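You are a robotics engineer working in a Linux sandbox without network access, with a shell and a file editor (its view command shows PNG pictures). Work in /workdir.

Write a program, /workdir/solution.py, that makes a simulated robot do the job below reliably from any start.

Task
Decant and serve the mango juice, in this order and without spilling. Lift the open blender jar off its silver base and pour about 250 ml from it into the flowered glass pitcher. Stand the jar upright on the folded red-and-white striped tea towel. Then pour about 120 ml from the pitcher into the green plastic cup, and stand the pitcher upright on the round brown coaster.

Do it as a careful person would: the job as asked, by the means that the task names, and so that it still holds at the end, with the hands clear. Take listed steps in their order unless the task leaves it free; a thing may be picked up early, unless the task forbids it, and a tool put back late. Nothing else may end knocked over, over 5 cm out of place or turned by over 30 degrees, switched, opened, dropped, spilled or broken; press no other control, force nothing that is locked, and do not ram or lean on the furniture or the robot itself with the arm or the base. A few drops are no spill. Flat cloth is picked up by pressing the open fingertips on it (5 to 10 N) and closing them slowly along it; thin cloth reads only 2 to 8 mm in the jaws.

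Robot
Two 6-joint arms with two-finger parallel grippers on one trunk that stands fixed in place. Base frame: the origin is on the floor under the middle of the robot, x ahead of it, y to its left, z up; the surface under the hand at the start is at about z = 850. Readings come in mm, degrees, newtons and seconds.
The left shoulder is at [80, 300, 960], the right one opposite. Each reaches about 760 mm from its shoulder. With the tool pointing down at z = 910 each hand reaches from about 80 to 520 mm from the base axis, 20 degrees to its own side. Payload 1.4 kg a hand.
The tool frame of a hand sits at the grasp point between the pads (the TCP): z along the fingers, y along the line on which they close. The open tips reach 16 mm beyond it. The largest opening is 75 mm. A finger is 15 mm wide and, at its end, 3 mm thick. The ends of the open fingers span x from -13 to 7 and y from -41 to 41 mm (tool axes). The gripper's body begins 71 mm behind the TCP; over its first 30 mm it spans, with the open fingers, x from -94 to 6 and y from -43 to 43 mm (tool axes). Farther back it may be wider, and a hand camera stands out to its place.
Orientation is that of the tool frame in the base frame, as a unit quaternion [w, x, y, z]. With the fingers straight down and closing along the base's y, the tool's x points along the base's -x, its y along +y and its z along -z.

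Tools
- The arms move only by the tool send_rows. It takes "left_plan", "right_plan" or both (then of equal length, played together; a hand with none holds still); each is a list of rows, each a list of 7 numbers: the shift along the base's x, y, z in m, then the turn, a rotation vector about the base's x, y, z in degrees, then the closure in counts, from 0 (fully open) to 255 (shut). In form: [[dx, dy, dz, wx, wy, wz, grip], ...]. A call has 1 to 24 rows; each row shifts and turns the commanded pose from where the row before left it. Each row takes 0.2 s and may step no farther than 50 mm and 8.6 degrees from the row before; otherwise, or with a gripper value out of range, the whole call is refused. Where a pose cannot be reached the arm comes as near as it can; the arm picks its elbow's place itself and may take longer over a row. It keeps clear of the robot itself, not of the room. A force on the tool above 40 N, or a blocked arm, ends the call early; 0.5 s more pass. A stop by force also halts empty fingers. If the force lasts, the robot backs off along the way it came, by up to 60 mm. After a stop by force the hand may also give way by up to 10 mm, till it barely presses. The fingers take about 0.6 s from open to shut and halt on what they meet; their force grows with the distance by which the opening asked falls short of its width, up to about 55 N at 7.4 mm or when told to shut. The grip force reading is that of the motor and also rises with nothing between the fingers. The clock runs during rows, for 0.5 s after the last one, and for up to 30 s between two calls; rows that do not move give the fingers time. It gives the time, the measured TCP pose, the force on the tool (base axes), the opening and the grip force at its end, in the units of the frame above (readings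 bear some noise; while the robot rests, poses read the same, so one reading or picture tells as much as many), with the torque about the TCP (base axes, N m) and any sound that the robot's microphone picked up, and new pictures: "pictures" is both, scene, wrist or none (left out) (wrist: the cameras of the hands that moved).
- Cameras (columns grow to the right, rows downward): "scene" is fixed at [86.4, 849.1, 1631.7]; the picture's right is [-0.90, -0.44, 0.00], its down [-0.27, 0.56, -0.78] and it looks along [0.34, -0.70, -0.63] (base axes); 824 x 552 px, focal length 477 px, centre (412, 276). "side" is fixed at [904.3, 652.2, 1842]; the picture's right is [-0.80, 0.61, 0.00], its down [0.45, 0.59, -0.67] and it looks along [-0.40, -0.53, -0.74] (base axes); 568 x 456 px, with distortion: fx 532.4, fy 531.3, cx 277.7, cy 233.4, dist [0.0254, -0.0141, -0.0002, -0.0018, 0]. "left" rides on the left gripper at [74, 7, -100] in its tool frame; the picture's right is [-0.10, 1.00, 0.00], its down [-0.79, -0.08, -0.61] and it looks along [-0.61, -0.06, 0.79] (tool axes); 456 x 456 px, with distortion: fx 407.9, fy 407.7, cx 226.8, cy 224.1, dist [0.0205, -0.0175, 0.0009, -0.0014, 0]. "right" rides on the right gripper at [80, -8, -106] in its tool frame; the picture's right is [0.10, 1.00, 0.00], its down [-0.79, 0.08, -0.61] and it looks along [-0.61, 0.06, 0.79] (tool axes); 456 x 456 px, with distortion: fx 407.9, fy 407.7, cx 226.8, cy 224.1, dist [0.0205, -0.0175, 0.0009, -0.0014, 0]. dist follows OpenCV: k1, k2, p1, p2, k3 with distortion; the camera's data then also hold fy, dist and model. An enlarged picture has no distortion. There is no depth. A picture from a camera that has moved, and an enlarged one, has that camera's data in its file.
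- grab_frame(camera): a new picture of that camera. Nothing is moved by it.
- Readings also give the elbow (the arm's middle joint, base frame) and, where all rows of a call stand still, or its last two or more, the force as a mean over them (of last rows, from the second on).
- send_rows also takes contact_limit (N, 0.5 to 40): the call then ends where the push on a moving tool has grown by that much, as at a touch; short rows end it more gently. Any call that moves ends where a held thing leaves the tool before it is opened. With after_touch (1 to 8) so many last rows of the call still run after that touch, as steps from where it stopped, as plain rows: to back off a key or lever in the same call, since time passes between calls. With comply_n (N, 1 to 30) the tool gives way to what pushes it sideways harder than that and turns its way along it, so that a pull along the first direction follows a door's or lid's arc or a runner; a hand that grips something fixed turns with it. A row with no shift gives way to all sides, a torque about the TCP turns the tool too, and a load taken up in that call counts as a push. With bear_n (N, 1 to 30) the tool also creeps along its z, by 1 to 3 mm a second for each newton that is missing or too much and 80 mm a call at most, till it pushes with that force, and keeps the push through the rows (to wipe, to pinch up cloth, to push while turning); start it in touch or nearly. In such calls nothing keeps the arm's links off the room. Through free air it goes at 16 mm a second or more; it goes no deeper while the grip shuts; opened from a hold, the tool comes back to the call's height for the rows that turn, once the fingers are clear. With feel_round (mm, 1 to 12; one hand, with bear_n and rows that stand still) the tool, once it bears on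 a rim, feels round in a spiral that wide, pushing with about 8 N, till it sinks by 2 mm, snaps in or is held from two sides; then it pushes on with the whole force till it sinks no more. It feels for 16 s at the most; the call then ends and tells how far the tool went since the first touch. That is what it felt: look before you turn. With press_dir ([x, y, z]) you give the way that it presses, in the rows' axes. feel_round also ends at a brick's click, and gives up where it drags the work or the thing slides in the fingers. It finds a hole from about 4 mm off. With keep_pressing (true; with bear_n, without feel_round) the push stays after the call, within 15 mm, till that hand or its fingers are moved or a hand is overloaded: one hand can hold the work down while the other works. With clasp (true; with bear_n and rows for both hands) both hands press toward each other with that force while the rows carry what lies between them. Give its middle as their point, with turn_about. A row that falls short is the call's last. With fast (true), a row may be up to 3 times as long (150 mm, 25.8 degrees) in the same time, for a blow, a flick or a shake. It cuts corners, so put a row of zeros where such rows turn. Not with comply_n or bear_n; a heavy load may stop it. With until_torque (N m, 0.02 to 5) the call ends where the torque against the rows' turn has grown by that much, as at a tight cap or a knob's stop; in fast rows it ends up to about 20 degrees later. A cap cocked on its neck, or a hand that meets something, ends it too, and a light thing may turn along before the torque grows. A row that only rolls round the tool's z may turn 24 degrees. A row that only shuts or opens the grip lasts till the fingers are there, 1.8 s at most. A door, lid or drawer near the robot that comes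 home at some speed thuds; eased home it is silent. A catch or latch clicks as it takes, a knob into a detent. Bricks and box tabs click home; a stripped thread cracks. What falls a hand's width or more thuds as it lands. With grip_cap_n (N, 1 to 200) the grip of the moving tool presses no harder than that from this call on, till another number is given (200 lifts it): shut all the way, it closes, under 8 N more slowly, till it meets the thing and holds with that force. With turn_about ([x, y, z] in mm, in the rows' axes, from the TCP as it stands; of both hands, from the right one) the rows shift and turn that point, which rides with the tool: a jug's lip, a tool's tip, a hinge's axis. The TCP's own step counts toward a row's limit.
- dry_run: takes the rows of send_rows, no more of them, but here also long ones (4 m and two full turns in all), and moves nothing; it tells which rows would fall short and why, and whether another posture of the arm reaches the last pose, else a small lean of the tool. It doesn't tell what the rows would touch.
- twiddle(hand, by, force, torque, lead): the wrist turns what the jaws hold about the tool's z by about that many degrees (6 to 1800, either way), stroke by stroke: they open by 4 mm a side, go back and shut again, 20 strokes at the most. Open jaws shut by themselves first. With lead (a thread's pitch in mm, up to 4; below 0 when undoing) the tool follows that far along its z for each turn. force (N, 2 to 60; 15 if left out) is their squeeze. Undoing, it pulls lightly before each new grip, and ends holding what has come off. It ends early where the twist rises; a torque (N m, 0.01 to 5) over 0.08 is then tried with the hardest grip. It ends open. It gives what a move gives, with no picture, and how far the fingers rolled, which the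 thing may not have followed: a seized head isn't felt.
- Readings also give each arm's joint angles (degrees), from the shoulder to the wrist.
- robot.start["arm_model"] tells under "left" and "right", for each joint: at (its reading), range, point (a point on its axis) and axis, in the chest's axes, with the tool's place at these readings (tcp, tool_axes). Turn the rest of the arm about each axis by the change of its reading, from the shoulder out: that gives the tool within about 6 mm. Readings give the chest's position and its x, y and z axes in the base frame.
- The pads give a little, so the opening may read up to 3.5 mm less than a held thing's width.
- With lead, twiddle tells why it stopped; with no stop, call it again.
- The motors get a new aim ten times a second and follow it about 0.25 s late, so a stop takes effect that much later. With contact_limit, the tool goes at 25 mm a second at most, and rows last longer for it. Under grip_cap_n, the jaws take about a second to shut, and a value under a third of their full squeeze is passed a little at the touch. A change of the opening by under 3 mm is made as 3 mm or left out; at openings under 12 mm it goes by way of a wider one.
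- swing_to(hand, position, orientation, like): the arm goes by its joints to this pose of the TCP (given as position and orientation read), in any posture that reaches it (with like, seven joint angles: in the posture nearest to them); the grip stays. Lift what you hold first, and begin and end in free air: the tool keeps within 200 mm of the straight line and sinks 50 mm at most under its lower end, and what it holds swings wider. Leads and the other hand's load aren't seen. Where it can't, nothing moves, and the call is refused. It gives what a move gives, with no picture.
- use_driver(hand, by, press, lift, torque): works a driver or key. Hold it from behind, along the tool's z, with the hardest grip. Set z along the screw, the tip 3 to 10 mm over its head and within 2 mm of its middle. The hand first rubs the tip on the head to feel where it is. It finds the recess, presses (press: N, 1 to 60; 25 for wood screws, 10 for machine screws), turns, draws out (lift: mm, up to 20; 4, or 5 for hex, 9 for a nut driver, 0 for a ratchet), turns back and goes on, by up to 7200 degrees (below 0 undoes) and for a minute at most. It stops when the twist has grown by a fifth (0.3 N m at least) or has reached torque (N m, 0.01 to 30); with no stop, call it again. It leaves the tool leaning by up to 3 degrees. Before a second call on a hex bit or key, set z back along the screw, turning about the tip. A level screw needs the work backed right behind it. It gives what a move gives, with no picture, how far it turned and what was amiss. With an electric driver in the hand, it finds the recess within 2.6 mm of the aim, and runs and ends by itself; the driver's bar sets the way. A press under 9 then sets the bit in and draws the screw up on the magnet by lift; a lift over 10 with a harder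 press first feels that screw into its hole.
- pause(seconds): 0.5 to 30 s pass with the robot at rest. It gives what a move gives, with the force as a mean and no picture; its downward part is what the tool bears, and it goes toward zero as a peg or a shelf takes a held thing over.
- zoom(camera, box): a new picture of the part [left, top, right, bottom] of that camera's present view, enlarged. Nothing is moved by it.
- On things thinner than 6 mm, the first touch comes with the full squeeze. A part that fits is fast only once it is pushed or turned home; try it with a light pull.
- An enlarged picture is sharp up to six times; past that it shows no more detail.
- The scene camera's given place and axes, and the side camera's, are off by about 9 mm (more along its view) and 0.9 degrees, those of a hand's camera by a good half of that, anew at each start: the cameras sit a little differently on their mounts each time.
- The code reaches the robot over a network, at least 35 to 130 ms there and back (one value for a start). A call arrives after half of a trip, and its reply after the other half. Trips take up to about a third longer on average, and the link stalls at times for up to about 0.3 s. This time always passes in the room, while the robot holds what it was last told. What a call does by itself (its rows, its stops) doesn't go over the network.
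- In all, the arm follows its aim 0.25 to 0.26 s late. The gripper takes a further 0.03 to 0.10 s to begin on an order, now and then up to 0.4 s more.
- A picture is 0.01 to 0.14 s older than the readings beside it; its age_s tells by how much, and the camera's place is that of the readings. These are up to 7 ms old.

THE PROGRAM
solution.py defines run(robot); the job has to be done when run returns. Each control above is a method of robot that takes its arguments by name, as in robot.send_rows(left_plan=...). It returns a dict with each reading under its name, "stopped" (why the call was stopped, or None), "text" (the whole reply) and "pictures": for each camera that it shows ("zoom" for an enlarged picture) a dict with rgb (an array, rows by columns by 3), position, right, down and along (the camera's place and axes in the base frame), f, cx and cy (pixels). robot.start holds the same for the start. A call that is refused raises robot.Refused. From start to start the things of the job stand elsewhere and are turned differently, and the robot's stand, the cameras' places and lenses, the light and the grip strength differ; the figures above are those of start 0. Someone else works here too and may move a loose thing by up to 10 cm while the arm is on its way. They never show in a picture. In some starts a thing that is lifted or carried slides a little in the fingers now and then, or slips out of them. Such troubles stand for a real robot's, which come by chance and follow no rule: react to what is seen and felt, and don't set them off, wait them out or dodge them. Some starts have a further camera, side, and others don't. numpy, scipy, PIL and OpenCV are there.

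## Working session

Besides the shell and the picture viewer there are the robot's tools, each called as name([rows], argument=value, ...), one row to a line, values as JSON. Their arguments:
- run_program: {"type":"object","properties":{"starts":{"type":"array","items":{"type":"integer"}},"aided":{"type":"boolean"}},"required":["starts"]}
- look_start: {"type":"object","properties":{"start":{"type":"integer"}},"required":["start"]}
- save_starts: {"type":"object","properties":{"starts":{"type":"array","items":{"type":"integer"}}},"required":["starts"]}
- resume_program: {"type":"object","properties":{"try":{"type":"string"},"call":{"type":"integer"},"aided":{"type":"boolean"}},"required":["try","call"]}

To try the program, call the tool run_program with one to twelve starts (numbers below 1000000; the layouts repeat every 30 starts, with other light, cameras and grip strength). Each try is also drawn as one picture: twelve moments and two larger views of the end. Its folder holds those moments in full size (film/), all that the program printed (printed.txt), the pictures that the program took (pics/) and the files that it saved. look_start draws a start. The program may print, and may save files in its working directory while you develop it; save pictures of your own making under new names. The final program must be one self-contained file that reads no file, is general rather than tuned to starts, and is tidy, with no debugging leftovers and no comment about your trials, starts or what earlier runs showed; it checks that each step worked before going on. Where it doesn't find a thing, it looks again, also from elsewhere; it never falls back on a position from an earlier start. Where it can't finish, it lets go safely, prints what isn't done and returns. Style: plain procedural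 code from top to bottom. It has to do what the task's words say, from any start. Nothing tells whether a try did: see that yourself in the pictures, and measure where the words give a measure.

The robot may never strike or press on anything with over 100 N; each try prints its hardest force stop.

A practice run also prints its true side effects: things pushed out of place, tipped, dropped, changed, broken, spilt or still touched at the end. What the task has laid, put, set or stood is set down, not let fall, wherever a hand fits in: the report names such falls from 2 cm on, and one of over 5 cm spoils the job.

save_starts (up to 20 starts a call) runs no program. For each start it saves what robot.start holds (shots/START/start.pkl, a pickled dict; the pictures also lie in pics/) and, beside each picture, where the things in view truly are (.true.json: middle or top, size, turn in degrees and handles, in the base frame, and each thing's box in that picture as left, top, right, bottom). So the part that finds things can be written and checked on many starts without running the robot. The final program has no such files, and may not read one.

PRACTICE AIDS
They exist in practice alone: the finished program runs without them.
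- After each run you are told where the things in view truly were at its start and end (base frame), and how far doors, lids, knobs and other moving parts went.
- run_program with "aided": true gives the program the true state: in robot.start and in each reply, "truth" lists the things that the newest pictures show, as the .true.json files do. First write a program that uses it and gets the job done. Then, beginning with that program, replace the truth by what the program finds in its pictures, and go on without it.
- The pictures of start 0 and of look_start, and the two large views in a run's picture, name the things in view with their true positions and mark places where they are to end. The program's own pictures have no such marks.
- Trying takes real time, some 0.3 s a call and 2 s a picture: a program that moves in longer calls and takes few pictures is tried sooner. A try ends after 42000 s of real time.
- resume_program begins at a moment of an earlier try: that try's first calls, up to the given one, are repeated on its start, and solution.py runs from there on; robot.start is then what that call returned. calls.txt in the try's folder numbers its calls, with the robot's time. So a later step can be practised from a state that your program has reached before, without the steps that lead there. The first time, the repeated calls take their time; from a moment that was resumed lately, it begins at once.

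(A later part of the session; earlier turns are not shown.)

```bash
cd /workdir && sed -n 1130,1570p solution.py
```

```text
# ---------------------------------------------------------------- edges and colours in a picture

BINS = 12           # directions of edges
SHIFT = 12          # cells by which each trial outline is slid about
SLIDES = np.stack(grid(*[np.arange(-SHIFT, SHIFT + 1)] * 2)[::-1], -1)
# Hue and its range, least and most saturation, least brightness, and the gaps to close.
COLOUR = {
    "jar": (35, 10, 0.35, 1, 0.4, 2),
    "cup": (126, 22, 0.25, 1, 0.08, 2),
    "coaster": (31, 9, 0.27, 0.65, 0.35, 3),
    "towel": (0, 16, 0.2, 1, 0.1, 11),
}


def edge_keys(pixels, angles, weight):
    return np.concatenate([pixels, weight * np.stack([np.cos(2 * angles), np.sin(2 * angles)], -1)], -1)


def find_edges(image):
    """Pixels and normal angles of a picture's edges, down to the faint ones of glass."""
    image = np.atleast_3d(cv2.GaussianBlur(image.astype(np.float32), (0, 0), 1.3))
    gx, gy = np.atleast_3d(cv2.Sobel(image, -1, 1, 0), cv2.Sobel(image, -1, 0, 1))
    xx, yy, xy = (gx * gx).sum(-1), (gy * gy).sum(-1), (gx * gy).sum(-1)
    angle, strength = 0.5 * np.arctan2(2 * xy, xx - yy), np.sqrt(np.hypot(xx - yy, 2 * xy))
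    y, x = np.indices(angle.shape, np.float32)
    c, s = np.cos(angle), np.sin(angle)
    ahead, back, *beside = (cv2.remap(strength, x + k * c, y + k * s, cv2.INTER_LINEAR) for k in (1, -1, 3, -3))
    grain = max(np.percentile(strength[::3, ::3], 25), 1.5)
    keep = (strength > ahead) & (strength >= back) & (strength - 0.7 * np.minimum(*beside) > 2.6 * grain)
    _, label, stats, _ = cv2.connectedComponentsWithStats(keep.astype(np.uint8))
    keep &= stats[label, cv2.CC_STAT_AREA] >= 9
    peak = (ahead - back)[keep] / (2 * (2 * strength - ahead - back)[keep])
    return np.stack([x[keep] + peak * c[keep], y[keep] + peak * s[keep]], -1) + 0.5, angle[keep]


def white_of(rgb):
    """The colour that a camera gives to the white counter and walls."""
    pixels = rgb[::3, ::3].reshape(-1, 3).astype(float)
    pixels = pixels[(pixels.min(1) > 0.72 * pixels.max(1)) & (pixels.max(1) < 250)]
    return np.median(pixels[pixels.sum(1) >= np.median(pixels.sum(1))], 0)


def disc(radius):
    return cv2.getStructuringElement(cv2.MORPH_ELLIPSE, (2 * max(int(radius), 1) + 1,) * 2)


def coloured(view, name, scale):
    """A mask of the patches of a thing's colour, for scale pixels to a millimetre."""
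    hue, hue_range, palest, deepest, darkest, gaps = COLOUR[name]
    balanced = (view["rgb"] / S["lens"][view["camera"]]["white"]).astype(np.float32)
    h, s, v = cv2.split(cv2.cvtColor(cv2.GaussianBlur(balanced, (0, 0), 1.2), cv2.COLOR_RGB2HSV))
    mask = (abs((h - hue + 180) % 360 - 180) < hue_range) & (s > palest) & (s < deepest) & (v > darkest)
    mask = cv2.morphologyEx(mask.astype(np.uint8), cv2.MORPH_CLOSE, disc(gaps * scale))
    mask = cv2.morphologyEx(mask, cv2.MORPH_OPEN, disc(4 * scale))
    if name == "towel":
        for patch in cv2.findContours(mask, cv2.RETR_EXTERNAL, cv2.CHAIN_APPROX_SIMPLE)[0]:
            cv2.fillConvexPoly(mask, cv2.convexHull(patch), 1)
    return mask


def covered_in(view, name, depth):
    """A mask of where the arms and the opaque things hide a thing at this depth."""
    camera = view["camera"]
    covered = np.zeros(view["size"][::-1], np.uint8)
    if name != "fingers":
        centres, radii = blockers(camera, name)
        centres = carry(inv(located(camera + " camera")), centres)
        for centre, radius in zip(centres, 0.9 * radii):
            if 10 < centre[2] < depth + 20 and size(centre[:2]) < 2.5 * centre[2]:
                cv2.circle(covered, project(view, centre).astype(int).tolist(), int(radius * view["f"] / centre[2]), 1, -1)
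        if camera in HANDS:
            covered |= cv2.dilate(own_fingers(view, camera, view["widths"][camera]), disc(view["f"] / 100))
    return covered > 0


def prepared(view, name, depth):
    """A view with the edges that serve to fit a thing at this depth."""
    covered = covered_in(view, name, depth)
    if name in ("towel", "coaster"):
        pixels, angles = find_edges(255 * coloured(view, name, view["f"] / depth))
    else:
        pixels, angles = view["all edges"] = view.get("all edges") or find_edges(view["rgb"])
    free = ~covered[tuple(pixels.astype(int).T[::-1])]
    return dict(view, covered=covered, edges=(pixels[free], angles[free]))


def evidence(view, cell):
    """Maps, with cells of so many pixels, of how much an edge of each direction stands out."""
    pixels, angles = view["edges"]
    w, h = (view["size"] / cell).astype(int) + 1
    hits = np.zeros((h, w, BINS), np.float32)
    x, y = (pixels / cell).astype(int).T
    for side in (-0.6, 0, 0.6):
        hits[y, x, np.round(angles * BINS / np.pi + side).astype(int) % BINS] = 1
    near, around = cv2.GaussianBlur(hits, (0, 0), 1.0), cv2.blur(hits, (21, 21))
    maps = np.log(0.35 + 0.65 * near / (around + 0.015))
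    maps[cv2.resize(view["covered"].astype(np.uint8), (w, h), interpolation=cv2.INTER_NEAREST) > 0] = 0
    return np.ascontiguousarray(np.moveaxis(maps, -1, 0))


def cells_of(pixels, angles, cell):
    x, y = (pixels / cell).astype(int).T
    return np.round(angles * BINS / np.pi).astype(int) % BINS, y, x


# ---------------------------------------------------------------- fitting an outline to a picture

TRUST = 0.2         # neighbouring points of an outline tell much the same


def slopes(view, T, points, angles):
    """How many pixels each point moves along its normal as the pose T is nudged."""
    normal = np.stack([np.cos(angles), np.sin(angles)], -1)
    g = np.c_[normal, -(normal * points[:, :2]).sum(-1) / points[:, 2]] * view["f"] / points[:, 2:]
    return np.c_[g, np.radians(np.cross(points - place(T), g))]


def slid(view, name, poses, cell):
    """For the outline at each pose, its support at each of the SLIDES."""
    maps = np.pad(evidence(view, cell), ((0, 0), (SHIFT, SHIFT), (SHIFT, SHIFT)))
    windows = np.lib.stride_tricks.sliding_window_view(maps, (2 * SHIFT + 1,) * 2, (1, 2))
    scores = []
    for pixels, angles, seen in zip(*drawn(view, name, poses)[1:]):
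        scores.append(windows[cells_of(pixels[seen][::2], angles[seen][::2], cell)].sum(0).ravel())
    return 2 * TRUST * np.array(scores)


def search(view, name, T, cov, scale):
    """The likeliest few nudges of T: outlines drawn at random from cov, each slid over the edges."""
    points, _, angles, seen = drawn(view, name, T)
    if seen.sum() > 30:
        points, angles = points[seen], angles[seen]
    cell, root = max(2.0 * scale, 1.5), np.linalg.cholesky(cov)
    B = slopes(view, T, np.stack([points.mean(0)] * 2), np.array([0, np.pi / 2])) @ root / cell
    back = np.linalg.pinv(B).T
    bending = slopes(view, T, points, angles) @ root @ (np.eye(6) - B.T @ back) / cell / np.sqrt(len(points))
    trials = np.maximum(np.r_[np.linalg.svd(bending, compute_uv=False) * 1.5, np.linalg.svd(B, compute_uv=False) / 5], 1)
    draws = S["random"].normal(size=(int(min(16 * trials.prod(), 700)), 6)) * 1.1
    draws[0] = 0
    drift = draws @ B.T
    draws -= (drift * np.minimum(1, 0.6 * SHIFT / np.maximum(size(drift), 1e-6))[:, None]) @ back
    scores = slid(view, name, nudge(T, draws @ root.T), cell)
    scores -= 0.5 * ((draws[:, None] + SLIDES @ back) ** 2).sum(-1)
    found = ((draws + SLIDES[scores.argmax(1)] @ back) @ root.T)[np.argsort(-scores.max(1))]
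    marks = project(view, carry(nudge(T, found) @ inv(T), points[::10]))
    best, apart = [], np.ones(len(found), bool)
    while len(best) < 4 and apart.any():
        best.append(np.argmax(apart))
        apart &= size(marks - marks[best[-1]]).mean(-1) > 2 * cell
    return found[best]


def refine(view, name, T, cov, scale, d, tree):
    """Pull the outline of the pose nudge(T, d) onto the edges."""
    for reach in scale * np.array([4, 3, 3, 2, 2, 1.5, 1.2, 1]):
        points, pixels, angles, seen = drawn(view, name, nudge(T, d))
        seen[seen] = ~view["covered"][tuple(pixels[seen].astype(int).T[::-1])]
        points, pixels, angles = points[seen], pixels[seen], angles[seen]
        distance, nearest = tree.query(edge_keys(pixels, angles, 5 * scale))
        off = ((view["edges"][0][nearest] - pixels) * np.stack([np.cos(angles), np.sin(angles)], -1)).sum(-1)
        weight = np.exp(-0.25 * (distance / (reach + scale)) ** 2 - 0.15 * (off / reach) ** 2)
        weight *= np.sqrt(TRUST) / max(reach / 2, scale)
        J = slopes(view, nudge(T, d), points, angles) * weight[:, None]
        rhs = off * weight + J @ d
        d = np.linalg.solve(J.T @ J + inv(cov), J.T @ rhs)
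    return dict(d=d, J=J, rhs=rhs, pixels=pixels, angles=angles)


def match(view, name, T, cov):
    """The best fit round the pose T in the camera's frame: its score, nudge d and equations J d = rhs."""
    points, _, _, seen = drawn(view, name, T)
    scale = view["f"] / np.median(points[seen, 2] if seen.any() else np.maximum(points[:, 2], 200))
    fits = [dict(score=0.0, share=0.0, points=0)]
    if len(view["edges"][1]) > 20:
        fine = max(scale, 1.0) * (2 if name.startswith("towel") else 1)     # cloth keeps no exact shape
        tree, maps = cKDTree(edge_keys(*view["edges"], 5 * fine)), evidence(view, fine)
        fits = [refine(view, name, T, cov, fine, d, tree) for d in search(view, name, T, cov, scale)]
        for fit in fits:
            support = maps[cells_of(fit["pixels"], fit["angles"], fine)]
            fit.update(score=TRUST * support.sum() - 0.5 * fit["d"] @ inv(cov) @ fit["d"],
                       share=(support > 0).sum() / max(len(support), 20), points=len(support))
    return max(fits, key=lambda fit: fit["score"])


# ---------------------------------------------------------------- finding and following the things

SEEN, SURE = 4.0, 10.0      # scores of a fit near the expected place, and of one away from it
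MODEL_ERROR = spread(0.7, 0.35)
SLIDE = ([12, 3, 12], [4, 9, 4])        # how far a vessel may shift and turn in the jaws, in the tool's axes
# Farther, it swings about the jaws' closing line and about the handle; the doubt round each such pose.
SWINGS = np.array([(-22, -25), (-14, -14), (-26, 0), (-13, 0), (0, 0), (13, 0), (26, 0),
                   (14, 14), (22, 21), (28, 38), (36, 55), (38, 72), (42, 88)])
SWING = ([10, 4, 10], [9, 6, 5])
WORKTOP = np.array([[280, -800], [860, 700]])       # where things are looked for


def fit_to(view, name, shape, more=0.0):
    """Fit a shape where a thing is believed to be, with more doubt about that."""
    T, H = seen_from(view["camera"] + " camera", name)
    middle = carry(T, [[0, 0, HEIGHT.get(shape.split()[0], 0) / 2]])[0]
    noise = MODEL_ERROR * (16 if shape.startswith("towel") else 1)
    if view["old"] and view["camera"] in HANDS:         # the joints' offsets were not quite the same then
        noise = noise + H[:, block(view["camera"])] * (0.3 * OFFSET_SPREAD) ** 2 @ H[:, block(view["camera"])].T
    cov = H @ S["cov"] @ H.T + H[:, block(name)] @ (more * np.ones((6, 6))) @ H[:, block(name)].T + noise
    if middle[2] < 50 or (not np.any(more) and drawn(view, shape, T)[3].sum() < 15):
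        return dict(score=0.0, share=0.0, points=0)
    return dict(match(prepared(view, shape.split()[0], middle[2]), shape, T, cov), H=H, noise=noise)


def take_fit(fit):
    """Update what is known by a fit if that is good enough; gives its score, else 0."""
    if fit["score"] < SEEN or fit["points"] < 15:
        return 0.0
    Q, R = np.linalg.qr(fit["J"])
    correct(R @ fit["H"], Q.T @ fit["rhs"], np.eye(6) + R @ fit["noise"] @ R.T)
    return fit["score"]


def check_fingers(hand):
    """Learn from its open fingers how a hand's camera sits on its mount."""
    fit = fit_to(snap(hand), hand, "fingers")
    if fit["share"] > 0.6:
        take_fit(fit)


def on_plane(view, pixels, z):
    """Where the rays through the pixels meet the height z."""
    C = located(view["camera"] + " camera")
    rays = np.c_[(pixels - [view["cx"], view["cy"]]) / view["f"], np.ones(len(pixels))] @ C[:3, :3].T
    return place(C) + rays * (z - C[2, 3]) / np.minimum(rays[:, 2:], -0.01)


def leads(view, name, area, foot):
    """Places in the area where a picture suggests a thing, by its colour or else by its outline."""
    C = located(view["camera"] + " camera")
    spots = np.stack(grid(*[np.arange(low, high, 30.0) for low, high in area.T], [foot]), -1)
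    middle = HEIGHT[name] * (0.23 if name == "jar" else 0.5)
    local = carry(inv(C), spots + middle * UP)
    pixels = project(view, local)
    keep = (local[:, 2] > 150) & (pixels > 0).all(-1) & (pixels < view["size"]).all(-1)
    if not keep.any():
        return []
    depth = np.median(local[keep, 2])
    scale = view["f"] / depth
    if name in COLOUR:
        _, _, stats, centres = cv2.connectedComponentsWithStats(coloured(view, name, scale))
        areas = stats[1:, cv2.CC_STAT_AREA] / scale ** 2
        pixels = centres[1:][np.argsort(-areas)[:np.count_nonzero(areas > 900)]]
    else:
        cell = max(2.5 * scale, 1.5)
        scores = slid(prepared(view, name, depth), name + " body", inv(C) @ upright(spots[keep], 0), cell)
        order = np.argsort(-scores.max(1))[:np.count_nonzero(scores.max(1) > 3)]
        pixels = (pixels[keep] + cell * SLIDES[scores.argmax(1)])[order]
    places = []
    for point in on_plane(view, pixels, foot + middle) - middle * UP:
        inside = (point[:2] > area[0]).all() and (point[:2] < area[1]).all()
        if inside and all(size(point - other) > 40 for other in places):
            places.append(point)
    return places[:6 if name != "pitcher" else 2]


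def through(views):
    """Go through earlier pictures, each with the arms as they were then."""
    now = S["read"]
    for view in views:
        S["read"], view["old"] = view["read"], view["read"] is not now
        yield view
    S["read"] = now


def candidates(name, views, area, foot):
    """Each (score, place) at which the pictures show a thing of this kind, the best first."""
    sightings, groups = [], []
    for view in through(views):
        for point in leads(view, name, area, foot):
            believe("trial", upright(point, 0), standing_spread(15, 25 if name == "towel" else 1))
            fit = fit_to(view, "trial", name + " body")
            if fit["score"] > SEEN:
                dx = S["cov"] @ fit["H"].T @ np.linalg.solve(fit["H"] @ S["cov"] @ fit["H"].T + fit["noise"], fit["d"])
                sightings.append((fit["score"], *place(located("trial", dx))))
    sightings = np.array(sorted(sightings, reverse=True)).reshape(-1, 4)
    while len(sightings):
        near = size(sightings[:, 1:] - sightings[0, 1:]) < 50
        scores = sightings[near, 0]
        groups.append((scores.max() + 0.5 * (scores - SEEN).sum(), np.average(sightings[near, 1:], 0, scores)))
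        sightings = sightings[~near]
    return sorted(groups, key=lambda group: -group[0])


def unsettle(camera):
    """Doubt where a camera is."""
    if camera in HANDS:
        doubt(camera, np.diag((0.3 * OFFSET_SPREAD) ** 2))
    else:
        doubt(camera + " camera", spread(5, 0.45))


def pin(name, point, views):
    """Take a thing to stand near a point, and refine that by the pictures, the clearest first."""
    believe(name, upright(point, 0), standing_spread(18, 25 if name == "towel" else 1))
    S["found"] += [] if name in S["found"] else [name]
    shape = name.split()[0] + " body"
    alone = np.array([fit_to(view, name, shape)["score"] for view in through(views)])
    order = np.argsort(-alone)[:np.count_nonzero(alone > 0)]
    for view, score in zip(through([views[k] for k in order]), alone[order]):
        fit = fit_to(view, name, shape)
        if score > 1.4 * SURE and fit["score"] < score - 8:         # this camera disagrees with the others
            unsettle(view["camera"])
            fit = fit_to(view, name, shape)
        take_fit(fit)


def find_handle(name, views, expected=None):
    """Turn a standing vessel to where the pictures show its handle; tells whether that is clear."""
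    yaws = np.arange(0, 360, 3.0)
    votes = np.zeros(len(yaws))
    if expected is not None:
        votes += SURE * (np.cos(np.radians(yaws + yaw_of(located(name)) - expected)) > 0.97)
    for view in through(views):
        T = seen_from(view["camera"] + " camera", name)[0]
        if drawn(view, name, T)[3].sum() > 100:
            depth = carry(T, [100 * UP])[0, 2]
            scores = slid(prepared(view, name, depth), name, T @ turn("z", yaws), max(1.5 * view["f"] / depth, 1.2))
            votes += scores[:, size(SLIDES) < 1.5].max(1)
    best = yaws[np.argmax(votes)]
    S["pose"][name] = S["pose"][name] @ turn("z", best)
    doubt(name, standing_spread(1, 6))
    for view in through(views):
        take_fit(fit_to(view, name, name))
    return votes.max() - votes[abs((yaws - best + 180) % 360 - 180) > 25].max() > SURE


def find_again(name, views):
    """Look for a standing thing round the place where it was; tells whether it is there."""
    before = located(name)
    found = candidates(name, views, place(before)[:2] + np.array([[-150], [150]]), before[2, 3])
    if not found or found[0][0] < 1.4 * SURE:
        return False
    pin(name, found[0][1], views)
    if name in HANDLE:
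        find_handle(name, views, yaw_of(before))
    return True


def find_in_jaws(name, views, least):
    """Look for a held vessel that has swung far round in the jaws; tells whether it scores the least there."""
    grasp, (tipped, turned) = S[S["parent"][name]]["grasp"], SWINGS.T
    poses = (shift(7 * np.minimum(abs(turned) / 30, 1), 0, -DEPTH[name]) @ turn("y", tipped)
             @ turn("x", turned * np.sign(grasp[1, 2])) @ shift(z=DEPTH[name]) @ inv(grasp))
    before, scores = S["pose"][name], []
    for pose in poses:
        S["pose"][name] = pose
        scores.append([fit_to(view, name, name, grip_spread(name, *SWING))["score"] for view in views])
    totals = np.maximum(scores, 0).sum(-1)
    S["pose"][name] = poses[np.argmax(totals)] if totals.max() > least else before
    if totals.max() > least:
        doubt(name, grip_spread(name, *SWING))
        for k in np.argsort(scores[np.argmax(totals)])[::-1]:
            take_fit(fit_to(views[k], name, name))
    return totals.max() > least


def recognised(name, views):
    """Follow a thing in the pictures, also if it has slid in the jaws or has been moved."""
    held, scores = S["parent"][name], []
    for view in views:
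        fit = fit_to(view, name, name)
        if fit["share"] < 0.8 or fit["score"] < SURE:
            more = grip_spread(name, *SLIDE) if held else standing_spread(50, 20)
            other = fit_to(view, name, name, more)
            if held and other["score"] > max(fit["score"] + 3, SEEN if view["camera"] == held else SURE):
                doubt(name, more)
                fit = other
            elif not held and other["score"] > max(fit["score"] + 6, SURE) and find_again(name, views):
                return True
        scores.append(max(fit["score"], -SURE) if held else fit["score"])
        take_fit(fit)
    if held:
        return sum(scores) > SURE or find_in_jaws(name, views, max(sum(scores), 0) + SURE) or sum(scores) > SEEN
    return max(scores) > SEEN or find_again(name, views)


def look(cameras, *names):
    """Take a picture of the things with each camera; gives those of them that were seen."""
    views = pictures(cameras, *names)
    return [name for name in names if views and recognised(name, views)]


# ---------------------------------------------------------------- measuring the juice

# For each vessel: the colour channel that red is held against, and a clear step of that tint.
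TINT = {"jar": (2, 0.2), "pitcher": (2, 0.04), "cup": (1, 0.2)}
# Circles (radius, z): the cup is seen into through its mouth, the pitcher under its refracting neck.
WINDOW = {"cup": (34, 100), "pitcher": (48, 139)}
LEVEL_ERROR = {"jar": 1.2, "pitcher": 0.8, "cup": 1.2}
CLEAR = 0.3


def level_in(view, name):
    """The height of the juice's edge on a vessel's far wall, how clear it is, and the lowest height in view."""
    T = seen_from(view["camera"] + " camera", name)[0]
    eye, up = place(inv(T)), unit(located(name)[2, :3])
    levels = np.arange(INSIDE[name][0][1], 0.8 * HEIGHT[name], 0.25)[:, None]
    a = np.arctan2(-eye[1], -eye[0]) + np.radians(np.linspace(-55, 55, 45))
    out, z = np.stack([np.cos(a), np.sin(a), 0 * a], -1), levels + 0 * a
    for _ in range(2):
        z = levels - inner_radius(name, np.maximum(z, levels[0])) * (out @ up) / up[2]
    wall = out * inner_radius(name, np.maximum(z, levels[0]))[..., None] + z[..., None] * UP
    pixels = (project(view, carry(T, wall)) - 0.5).astype(np.float32)
    rgb = cv2.GaussianBlur(view["rgb"].astype(np.float32), (0, 0), 1) / S["lens"][view["camera"]]["white"]
    other, step = TINT[name]
    tint = (rgb[..., 0] - rgb[..., other]) / (rgb[..., 0] + rgb[..., other] + 0.05)
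    tint[covered_in(view, name, size(eye))] = np.nan
    tint = cv2.remap(tint.astype(np.float32), pixels, None, cv2.INTER_LINEAR, borderValue=np.nan)
    if name in WINDOW:
        r, top = WINDOW[name]
        crossing = wall + (eye - wall) * (top - wall[..., 2:]) / np.maximum(eye[2] - wall[..., 2:], 1)
        tint[((size(crossing[..., :2]) < r) & (eye[2] > top)) != (name == "cup")] = np.nan
    drop = cv2.filter2D(tint, -1, np.r_[np.ones(8), 0, -np.ones(8)][:, None] / 8)
    count = np.isfinite(drop).sum(1)
    clear = np.nansum(np.tanh(drop / step), 1) / np.maximum(count, 16)
    clear[count < 8] = 0
    k = np.argmax(clear)
    near = slice(max(k - 8, 0), k + 9)
    weight = np.maximum(clear[near] - 0.6 * clear[k], 1e-9)
    return np.average(levels[near, 0], weights=weight), clear[k], levels[np.argmax(np.r_[count[:-1], 12] >= 12), 0]


def juice_in(name, views):
    """The juice in a vessel, as (volume, error) from each picture that shows its level."""
    found = []
    for view in through(views):
        ray = unit(place(located(view["camera"] + " camera") - located(name)))
        level, clear, lowest = level_in(view, name)
        if clear > CLEAR and level > lowest + 1:
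            error = (LEVEL_ERROR[name] / np.sqrt(1 - ray[2] ** 2)) / min(2 * clear, 1)
            found.append((volume_under(name, level), volume_under(name, level + error) - volume_under(name, level)))
    return found
```

```bash
cd /workdir && sed -n 1570,2162p solution.py
```

```text
# ---------------------------------------------------------------- looking round

def rest(hand):
    if size(place(located(hand) - rest_pose(hand))) > 40:
        travel(hand, rest_pose(hand))


def raise_arms():
    """Lift both hands straight up out of the things, then draw them back."""
    for hand in HANDS:
        check_fingers(hand)
        x, y, z = place(located(hand))
        pitches, path = np.arange(90, 15, -5), []
        for height in np.linspace(z + 40, COUNTER + 290, 6):
            tools = shift(x, y, height) @ pointing(0, pitches)
            wanted = np.interp(height, [COUNTER + 130, COUNTER + 290], [90, 45])
            fit = np.minimum(joint_room(hand, joints_for(hand, tools)), 4) - np.abs(pitches - wanted) / 50
            path.append(tools[np.argmax(fit)])
        slide(hand, np.array(path + [rest_pose(hand)]), pace=1.4)
        check_fingers(hand)


def move_to_look(hand, points, elevation, distance, balls, avoid=None):
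    """Bring an empty hand's camera to where it sees the points; tells whether it could."""
    avoid = together(other_arm(hand), avoid) if avoid else other_arm(hand)
    for tool in viewpoints(hand, points, elevation, distance, balls, avoid):
        try:
            path = route(hand, joints_for(hand, tool))
        except GiveUp:
            continue
        S[hand]["opening"] = 75.0
        go(hand, path)
        return True
    return False


def free_hands(name):
    """The empty hands, the one nearest to a thing first."""
    hands = [hand for hand in HANDS if not S[hand]["holds"]]
    return sorted(hands, key=lambda hand: -HANDS[hand] * place(located(name))[1])


def close_look(hand, name, elevation):
    """Pictures of a standing thing from a hand that is brought near it, and from the fixed cameras."""
    move_to_look(hand, outline_of(name), elevation, 350, blockers(hand, name))
    return pictures(fixed_cameras() + [hand], name)


def inspect(name, first=None):
    """Make sure where a standing thing is, from one place after another."""
    hands = sorted(free_hands(name), key=lambda hand: hand != first)
    for elevation in (20 if name == "jar" else 35, 55):
        for hand in hands:
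            if recognised(name, close_look(hand, name, elevation)):
                return hand
            rest(hand)
    raise GiveUp(f"cannot see the {name}")


def sweep(bands, elevation):
    """Pictures of the counter's front and of its back from each hand, for these distances to its side."""
    views = []
    for hand, side in HANDS.items():
        for xs, zs, rise in (([360, 520, 680], [30], elevation), ([720, 820], [160, 340], elevation - 35)):
            for y in bands:
                points = np.stack(grid(xs, side * y + np.array([-150, 0, 150]), COUNTER + np.array(zs)), -1)
                if move_to_look(hand, points, rise, 490, blockers(hand)):
                    views.append(snap(hand))
            bands = bands[::-1]
        rest(hand)
    return views


def find_things(views):
    """Find those things of the job that are not known yet; tells whether all are known then."""
    names = ("cup", "jar", "pitcher", "coaster", "towel")
    for name in names:
        found = [] if name in S["found"] else candidates(name, views, WORKTOP, COUNTER + JAR_SEAT * (name == "jar"))
        if found and found[0][0] > 1.4 * SURE:
            pin(name, found[0][1], views)
    return len(S["found"]) == len(names)


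def survey():
    """Find the things of the job and the tumblers that stand among them."""
    tiles = [np.stack(grid([340, 820], [y - 190, y + 190], [COUNTER, COUNTER + 230]), -1) for y in (-560, -190, 190, 540)]
    views = [view for camera in fixed_cameras() for tile in tiles if (view := snap(camera, tile, 10))]
    for bands, elevation in (([400, 120], 50), ([600, 260, -40], 65), ([500, 180], 38)):
        views += sweep(bands, elevation)
        if find_things(views):
            break
    else:
        raise GiveUp("cannot find all the things; found: " + ", ".join(S["found"]))
    S["found"].append("blender")
    believe("blender", shift(z=-JAR_SEAT) @ located("jar"), standing_spread(5, 1))
    for name in ("jar", "pitcher"):
        close = []
        for elevation, hand in [(elevation, hand) for elevation in (25, 50) for hand in free_hands(name)]:
            close += close_look(hand, name, elevation)
            rest(hand)
            if find_handle(name, close):
                break
        else:
            raise GiveUp(f"cannot see the handle of the {name}")
        views += close
        if name == "jar":
            weigh_jar(close)
    believe("blender", shift(z=-JAR_SEAT) @ located("jar"), standing_spread(5, 1))
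    hand = free_hands("cup")[0]
    move_to_look(hand, outline_of("cup") + [110, 0, 0], 45, 420, blockers(hand))
    views.append(snap(hand))
    rest(hand)
    for k, (score, point) in enumerate(candidates("glass", views, WORKTOP, COUNTER)):
        if score > 7 and gap(point[None] + 60 * UP, 0.0, standing()) > 25:
            pin(f"glass {k}", point, views)
    S["clutter"] = SURVEYED


def weigh_jar(views):
    """Tell from the pictures how much juice the jar holds; it must be enough for the job."""
    found = [(volume, error) for volume, error in juice_in("jar", views) if volume > JAR_POUR]
    if found:
        volumes, errors = np.array(found).T
        usual = abs(volumes - np.median(volumes)) <= np.median(abs(volumes - np.median(volumes))) + 20
        S["juice"]["jar"] = np.average(volumes[usual], weights=errors[usual] ** -2)


def moved(name, before, mm=20.0):
    off = between(before, located(name))
    return size(off[:3]) > mm or (name in HANDLE and size(off[3:]) > 0.6 * mm)


def slid_by(hand, grasp):
    """The degrees by which a held vessel has turned in the jaws since it was held at this grasp."""
    return size(between(holding(hand)[1], grasp)[3:])


def approach(hand, T, name):
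    """Travel to the pose T by a standing thing; False if that moves on the way, or what is held slides."""
    before, (vessel, held) = located(name), holding(hand)
    path = route(hand, joints_for(hand, T))
    far = np.flatnonzero(size(place(tool_at(hand, path) - T)) > 130)
    if len(far) > 4:
        go(hand, path[:far[-1] + 1])
        look(fixed_cameras() + list(HANDS), name, *[vessel] * bool(vessel))
        if moved(name, before) or (vessel and slid_by(hand, held) > SLID):
            return False
        path = path[far[-1] + 1:]
    go(hand, path)
    return True


# ---------------------------------------------------------------- taking and leaving a vessel

JAW_GAP = 42.0      # the opening for going round a handle or a rim
SLID = 9.0          # a turn in the jaws after which the way is planned anew
ASKEW = {"jar": 22.0, "pitcher": 14.0}      # and one after which the vessel is gripped anew before pouring
SWUNG = 24.0        # and one after which it is gripped anew in any case
STANDS_ON = {"jar": "towel", "pitcher": "coaster"}
OFF_CENTRE = {"towel": 35.0, "coaster": 22.0}       # how far from the middle it may stand


def reach_grasp(hand, name, grasp):
    """Guide the open jaws round a grasp by the hand's camera; False if the vessel is not there."""
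    planned, way = located(name), way_in(grasp)
    S[hand]["opening"] = 75.0
    if not approach(hand, planned @ way[0], name):
        return False
    check = 2 if by_rim(grasp) else 0       # from higher up, the hand's camera sees too little of a rim
    for step, stop in enumerate((0, 0, 2, 4)):
        if stop == 2:
            set_jaws(hand, JAW_GAP)
        slide(hand, located(name) @ way[max(stop - 1, 0):stop + 1], pace=0.45)
        settle(hand)
        seen = look([hand] + fixed_cameras() * (step == 0 or by_rim(grasp)), name)
        if (step == check and not seen) or moved(name, planned, 35):
            slide(hand, planned @ way[stop::-1], pace=0.5)
            return False
    slide(hand, located(name) @ grasp, pace=0.3)
    settle(hand)
    return True


def draw_off(hand, grasp):
    """Open the jaws and take them back from a grasp."""
    relax(hand)
    S[hand].update(holds=None, load=NO_LOAD, options={"grip_cap_n": 200})
    set_jaws(hand, JAW_GAP)
    slide(hand, located(hand) @ inv(grasp) @ way_out(grasp), pace=0.45)


def check_hold(hand):
    """See how the vessel sits in the hand, if need be from close by with the other one."""
    name, other = S[hand]["holds"], OTHER[hand]
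    if look([hand] + fixed_cameras() + [other], name):
        return
    for elevation in (20, 50):
        move_to_look(other, outline_of(name), elevation, 480, blockers(other, name))
        seen = look([other, hand] + fixed_cameras(), name)
        rest(other)
        if seen:
            return
    raise GiveUp(f"cannot see the {name} in the hand")


def grip_and_lift(hand, name, grasp, height):
    """Shut the jaws, take over the vessel's weight bit by bit and raise it; False if they hold nothing."""
    arm = S[hand]
    set_jaws(hand, 0.0)
    if not 1.5 < arm["width"] < 24:
        draw_off(hand, grasp)
        return False
    relax(hand)
    arm.update(holds=name, gripped=arm["width"], grasp=grasp, taken=located(name))
    hang(name, hand)
    doubt(name, grip_spread(name, 3, 2))
    look([hand], name)
    for share in (0.35, 0.6, 0.8, 1):
        slide(hand, shift(z=1.5) @ aimed(hand), load=share * load_of(name, holding(hand)[1]), rows=4)
    slide(hand, shift(z=height - 3) @ aimed(hand), pace=0.2)
    doubt(name, grip_spread(name, 3, 2))
    check_hold(hand)
    return True


def let_go(hand, spot, share):
    """Lower the held vessel till the spot bears it, right it if it leans, and draw the open hand off."""
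    arm = S[hand]
    (name, held), load = holding(hand), arm["load"]
    way = way_down(name, held, arm["grasp"], share)
    down = upright(spot, yaw_of(located(hand) @ inv(way[0])))
    slide(hand, shift(z=-6) @ down @ way[0], pace=0.15)
    for part in (0.65, 0.3, 0):
        follow(hand, arm["aim"], load=part * load, rows=4)
    if foot_height(name) < spot[2] + 25 and tilt_of(located(name)) > 10:
        arm["options"] = {"grip_cap_n": 12}
        slide(hand, down @ way, pace=0.15)
        S["pose"][name] = inv(way[-1])
        doubt(name, grip_spread(name, *SLIDE))
        look([hand] + fixed_cameras(), name)
    if foot_height(name) > spot[2] + 25 or tilt_of(located(name)) > 20:
        arm["options"] = {"grip_cap_n": 200}
        slide(hand, shift(z=50) @ down @ way[0], pace=0.15, load=load)
        raise Stopped(f"the {name} does not come down on its place")
    T = located(name)
    believe(name, upright([*place(T)[:2], spot[2]], yaw_of(T)), standing_spread(10, 8) + spread([0, 0, 2], 0))
    draw_off(hand, way[-1])


def regain(name):
    """After a slip, take the hand away and find the vessel; it must have stayed upright."""
    hand = S["parent"][name]
    T, taken = located(name), S[hand]["taken"]
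    z = taken[2, 3] if size(place(T - taken)[:2]) < 60 else COUNTER + 5
    believe(name, upright([*place(T)[:2], z], yaw_of(T)), spread([12, 12, 4], [2, 2, 8]))
    draw_off(hand, S[hand]["grasp"])
    inspect(name, hand)


def shift_pitcher(options, keep_clear):
    """Take the pitcher by its rim, and turn and shift it just over the counter."""
    hand, grasp, goal = choose_shift(options, keep_clear)
    rest(OTHER[hand])
    if reach_grasp(hand, "pitcher", grasp):
        start = located("pitcher")
        if grip_and_lift(hand, "pitcher", grasp, 14):
            slide(hand, shift(z=16) @ blend(start, goal, 6) @ holding(hand)[1], pace=0.5)
            check_hold(hand)
            let_go(hand, place(goal), 0)
    inspect("pitcher", hand)


def ready_pitcher(into):
    """See to it that the pitcher's handle can be reached and that it leaves room for the jar."""
    options, keep_clear = serving_options("pitcher", into, "coaster"), None
    if on_blender():
        hand, grasp, _ = choose_grasp("jar", serving_options("jar", "pitcher", "towel"), ["pitcher"])
        keep_clear = swept(hand, located("jar") @ way_in(grasp))
    for wanted in (5.5, 4, 3, TIGHT) if keep_clear else (TIGHT, TIGHT, 0):
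        beside = gap(*keep_clear, {"pitcher": located("pitcher")}) / 2.5 if keep_clear else ROOMY
        if min(choose_grasp("pitcher", options)[2], beside) >= wanted:
            return
        shift_pitcher(options, keep_clear)


def look_round():
    """Check by the fixed cameras where the loose things stand."""
    for name in ("pitcher", "cup", "coaster", "towel"):
        if not S["parent"][name] and size(place(located(name) - located("jar"))[:2]) > 50:
            look(fixed_cameras(), name)


def pick_up(name, into, onto):
    """Take a vessel by its handle and lift it a little."""
    for _ in range(5):
        look_round()
        ready_pitcher(into if name == "pitcher" else "cup")
        hand, grasp, free = choose_grasp(name, serving_options(name, into, onto))
        if free < -3:
            raise GiveUp(f"the handle of the {name} is out of reach")
        rest(OTHER[hand])
        before = located(name)
        if inspect(name, hand) != hand or moved(name, before):
            rest(OTHER[hand])
            hand, grasp, _ = choose_grasp(name, serving_options(name, into, onto))
        if reach_grasp(hand, name, grasp) and grip_and_lift(hand, name, grasp, FIRST_LIFT):
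            return
    raise GiveUp(f"could not grip the {name}")


def raise_clear(hand):
    """Bring the held vessel up to the height at which it is carried."""
    rise = CARRY_HEIGHT - place(located(S[hand]["holds"]))[2]
    if rise > 40:
        slide(hand, shift(z=rise) @ aimed(hand), pace=0.45)
        check_hold(hand)


def leeway(hand):
    """The shares of its slide by which the held vessel may lean; one that has swung far stays as it hangs."""
    swung = tilt_of(leaning(holding(hand)[1], S[hand]["grasp"], 1)) > SWUNG
    return np.ones(1) if swung else np.linspace(0, 1, 9)


def standing_plan(hand, spot):
    """The yaw for standing a vessel down, and the share by which it must lean for the arm to have room."""
    (name, held), planned = holding(hand), S[hand]["grasp"]
    for share in leeway(hand):
        free = stand_room(hand, name, held, planned, share, spot, standing(*FLAT))
        if free.max() > 3:
            break
    return best_yaw(free, yaw_of(located(hand) @ inv(eased(held, planned, share)))), share


def stand(name, onto):
    """Stand the held vessel upright on the middle of a flat thing; tells whether it is there."""
    hand = S["parent"][name]
    watcher, before, held = OTHER[hand], located(onto), holding(hand)[1]
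    rest(watcher)
    yaw, share = standing_plan(hand, top_of(onto))
    grasp = eased(held, S[hand]["grasp"], share)
    column = shift(z=np.array([0, 70, CARRY_HEIGHT - top_of(onto)[2]])) @ upright(top_of(onto), yaw)
    if not approach(hand, column[-1] @ grasp, onto):
        return False
    points = np.concatenate([carry(shift(z=30) @ column[0], skin(name)), outline_of(onto)])
    move_to_look(watcher, points, 25, 400, blockers(watcher, name), swept(hand, column @ grasp, name, held))
    cameras = [hand, watcher] + fixed_cameras()
    seen = look(cameras, onto, name)
    if onto not in seen:
        inspect(onto)
        rest(watcher)
    if name not in seen:
        check_hold(hand)
    for height in (50, 16, 0):
        if moved(onto, before) or slid_by(hand, held) > SLID:
            return False
        if height:
            grasp = eased(holding(hand)[1], S[hand]["grasp"], share)
            slide(hand, shift(z=height) @ upright(top_of(onto), yaw) @ grasp, pace=0.5)
            settle(hand, 2.5)
            look(cameras, name, onto)
    let_go(hand, top_of(onto), share)
    if name not in look(cameras, name, onto):
        inspect(name)
    rest(watcher)
    rest(hand)
    return size(place(located(name) - located(onto))[:2]) < OFF_CENTRE[onto]


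def free_spot(hand):
    """A place for the held vessel: where it stood or near the counter's front, else where it is to end."""
    (name, held), planned, taken = holding(hand), S[hand]["grasp"], place(S[hand]["taken"])
    front = min(place(located(thing))[0] for thing in ("cup", "coaster", "towel"))
    spots = [np.array([x, HANDS[hand] * y, COUNTER]) for x in (front + 25, front + 70) for y in range(-100, 500, 40)]
    choices = [(spot, standing(), 0) for spot in spots + [taken] * bool(taken[2] < COUNTER + 3)]
    choices.append((top_of(STANDS_ON[name]), standing(STANDS_ON[name]), 4))
    scores = []
    for spot, around, reluctance in choices:
        free = min(stand_room(hand, name, held, planned, leeway(hand).mean(), spot, standing(*FLAT)).max(),
                   gap(spot + np.outer([0, 90], UP), 70.0, around) / 2.5)
        scores.append(3 * min(free - 6, 0) - size(spot - place(located(name))) / 200 - reluctance)
    return choices[np.argmax(scores)][0]


def put_aside(hand):
    """Stand the held vessel on a free place."""
    name, held = holding(hand)
    follow(hand, S[hand]["aim"], load=load_of(name, held), rows=8)
    spot = free_spot(hand)
    yaw, share = standing_plan(hand, spot)
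    grasp = eased(held, S[hand]["grasp"], share)
    if size(place(located(hand) - upright(spot, yaw) @ grasp)) > 70:
        raise_clear(hand)
        travel(hand, upright([*spot[:2], CARRY_HEIGHT], yaw) @ grasp)
    slide(hand, upright(spot + 20 * UP, yaw) @ grasp, pace=0.5)
    settle(hand, 2.5)
    look([hand] + fixed_cameras(), name)
    let_go(hand, spot, share)


# ---------------------------------------------------------------- pouring
#
# The juice is poured in a few short tilts.  After each, the vessel keeps what its shape holds at a
# somewhat smaller tilt.  That difference is learnt from the level that the juice has reached.

LATE = {"jar": 1.1, "pitcher": 3.4}         # the difference to begin with
DOUBT = {"jar": 18.0, "pitcher": 15.0}      # the error that it may make in a volume
SHORT = {"jar": 0.6, "pitcher": 0.0}        # how far a tilt is aimed beyond what is wanted
FIRST_SHARE, ENOUGH = 0.72, 0.94        # of the amount: the aim of the first tilt, and what will do
SPARE = 6.0     # what a tilt that tops up is aimed short by, for the juice that runs after


def tilt_to(hand, mouth, yaw, tilt, pace):
    """Tilt the held vessel along its path over a mouth."""
    name, held = holding(hand)
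    now = tilt_of(aimed(hand) @ inv(held))
    tilts = np.linspace(now, tilt, 2 + int(abs(tilt - now) / 10))[1:]
    slide(hand, pour_tools(name, mouth, yaw, tilts, held, S[hand]["grasp"]), pace=pace, load=load_of(name, held, tilt))


def juice_view(name):
    """Points of a vessel that a camera should see to read the juice's level, and a good elevation and distance."""
    points = carry(located(name), ring(30, 100, 60) if name == "cup" else ring(60, 22, 60))
    return np.concatenate([outline_of(name), points]), *((62, 340) if name == "cup" else (22, 420))


def watch_pour(hand, into, yaw, tilts):
    """Place the free hand's camera to see the lip, the mouth under it and the juice."""
    name, held = holding(hand)
    poses = pouring(name, top_of(into), yaw, tilts)
    lip = carry(poses[-1], skin(name)[skin(name)[:, 2] > 150])
    balls = together(blockers(*HANDS, name, into), screen_of(name, poses[0]),
                     arm_balls(hand, joints_for(hand, poses[0] @ held)))
    tools = pour_tools(name, top_of(into), yaw, np.arange(0, tilts[-1] + 15, 12), held, S[hand]["grasp"])
    points, elevation, distance = juice_view(into)
    move_to_look(OTHER[hand], np.concatenate([lip, points]), elevation, distance, balls, swept(hand, tools, name, held))


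def take_level(name, into, vessel, cameras):
    """Correct what is thought to have been poured by the level in either vessel; tells whether that shows."""
    juice = S["juice"]
    views = [view for view in pictures(cameras, vessel, margin=20) if take_fit(fit_to(view, vessel, vessel))]
    found = juice_in(vessel, views)
    if vessel == name:
        found = [(juice[name] + juice[into] - volume, error + 4) for volume, error in found]
    found = [(volume, error) for volume, error in found if (volume - juice[into]) ** 2 < 16 * (S["doubt"] + error ** 2)]
    for volume, error in found:
        gain = S["doubt"] / (S["doubt"] + error ** 2)
        more = gain * (volume - juice[into])
        S["late"] += tilt_keeping(name, juice[name]) - tilt_keeping(name, juice[name] - more)
        juice[name], juice[into], S["doubt"] = juice[name] - more, juice[into] + more, (1 - gain) * S["doubt"]
    return bool(found)


def seek_level(name, into):
    """Look for the level from elsewhere: in the vessel that got the juice, else in the one that gave it."""
    hand = OTHER[S["parent"][name]]
    for vessel in (into, name):
        move_to_look(hand, *juice_view(vessel), blockers(hand, vessel))
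        if take_level(name, into, vessel, [hand] + fixed_cameras()):
            break


def reckon_flow(hand, into, had, readings):
    """Book what has flown of the volume that the held vessel had, at these readings; gives the change."""
    name, juice = S[hand]["holds"], S["juice"]
    tilt = tilt_of(tool_at(hand, readings + S["pose"][hand]) @ S["pose"][name])
    more = juice[name] - min(had, kept_at(name, tilt - S["late"]))
    juice[name], juice[into] = juice[name] - more, juice[into] + more
    return more


def pour_once(hand, into, yaw, amount):
    """One tilt that should pour the amount, and back to where nothing runs; gives the readings at its top."""
    name, juice, mouth, width = S[hand]["holds"], S["juice"], top_of(into), S[hand]["width"]
    brink = tilt_keeping(name, juice[name] - amount)
    tilt = min(brink + S["late"], POUR_PATH[name][-1, 0])
    tilt_to(hand, mouth, yaw, tilt - 9, 0.6)
    if abs(S[hand]["width"] - width) < 0.6:         # else the vessel has shifted in the jaws
        lag = np.clip(tilt - 9 - tilt_of(located(name)), -1.5, 1.5)
        tilt_to(hand, mouth, yaw, tilt + lag + SHORT[name], 0.2)
        wait(1.2)
    top = S["read"][hand]
    reckon_flow(hand, into, juice[name], top)
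    S["doubt"] += (0.04 * juice[into] + 3) ** 2
    tilt_to(hand, mouth, yaw, brink - 22, 0.6)
    wait(1.5)
    return top


def pour(name, into, amount):
    """Tilt the held vessel over another until that has got the amount; False if it had to break off."""
    hand, juice = S["parent"][name], S["juice"]
    held, planned, before = holding(hand)[1], S[hand]["grasp"], located(into)
    cameras = [hand, OTHER[hand]] + fixed_cameras()
    rest(OTHER[hand])
    yaw = best_yaw(pour_room(hand, name, held, planned, top_of(into), standing(*FLAT)), yaw_of(located(name)))
    if not approach(hand, pour_tools(name, top_of(into), yaw, 0.0, held, planned), into):
        return False
    onset = tilt_keeping(name, juice[name])
    watch_pour(hand, into, yaw, np.array([onset - 18, onset + 12]))
    seen, mouth, measured, tilts = look(cameras, into, name), None, True, [0.55 * onset, onset - 18]
    try:
        for _ in range(10):
            steady = len(seen) == 2 and not moved(into, before, 30) and slid_by(hand, held) < SLID
            if not (steady and measured) or juice[into] > ENOUGH * amount:
                break
            mouth = top_of(into)
            if tilts:
                tilt_to(hand, mouth, yaw, tilts.pop(0), 0.6)
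                settle(hand, 3)
                seen = look(cameras, into, name)
            else:
                had = juice[name]
                top = pour_once(hand, into, yaw, np.clip(amount - juice[into] - SPARE, SPARE, FIRST_SHARE * amount))
                seen = look(cameras, into, name)
                S["doubt"] += reckon_flow(hand, into, had, top) ** 2        # the vessel may have slid meanwhile
                dry = had - juice[name] < 0.1
                measured = take_level(name, into, into, cameras[1:]) or dry
        else:
            raise GiveUp(f"the {name} gives no more juice")
    finally:
        if mouth is not None and S[hand]["width"] > 0.4 * S[hand]["gripped"]:
            tilt_to(hand, mouth, yaw, 0.0, 0.7)
    check_hold(hand)
    if into not in seen:
        inspect(into)
    if not measured:
        seek_level(name, into)
    return juice[into] > ENOUGH * amount


# ---------------------------------------------------------------- the job

STEPS = ["pour from the jar into the pitcher", "stand the jar on the towel",
         "pour from the pitcher into the cup", "stand the pitcher on the coaster"]


def serve(name, into, onto, amount):
    """Pour from a vessel and stand it down; a step that something gets in the way of is begun anew."""
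    S["late"], S["doubt"] = LATE[name], DOUBT[name] ** 2
    poured, stops, regrips = False, 0, 0
    for _ in range(24):
        hand = next((hand for hand in HANDS if S[hand]["holds"]), None)
        try:
            if not hand:
                pick_up(name, None if poured else into, onto)
            elif by_rim(S[hand]["grasp"]):
                put_aside(hand)
            elif slid_by(hand, S[hand]["grasp"]) > (SWUNG if poured else ASKEW[name]) and regrips < 3:
                regrips += 1
                rest(OTHER[hand])
                put_aside(hand)
            elif place(located(name))[2] < CARRY_HEIGHT - 40:
                raise_clear(hand)
            elif not poured:
                poured = pour(name, into, amount)
                S["done"] += int(poured)
            elif stand(name, onto):
                S["done"] += 1
                print(f"The {into} got about {S['juice'][into]:.0f} ml, and the {name} stands on the {onto}.")
                return
        except Slipped:
            regain(next(S[hand]["holds"] for hand in HANDS if S[hand]["holds"]))
        except Stopped:
            stops += 1
            if stops > 3:
                raise
    raise GiveUp(f"too many troubles with the {name}")


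def wind_up():
    """Stand down whatever is still held, and take the hands away."""
    for hand in sorted(HANDS, key=lambda hand: bool(S[hand]["holds"])):
        try:
            if S[hand]["holds"]:
                put_aside(hand)
            rest(hand)
        except Exception as why:
            print(f"The {hand} arm stays where it is: {why}.")


def run(robot):
    begin(robot)
    try:
        raise_arms()
        survey()
        serve("jar", "pitcher", "towel", JAR_POUR)
        serve("pitcher", "cup", "coaster", CUP_POUR)
    except Exception as why:        # whatever it was, nothing is left hanging in a hand
        print(f"Stopped: {why}. Not done: {'; '.join(STEPS[S['done']:])}.")
        wind_up()
```

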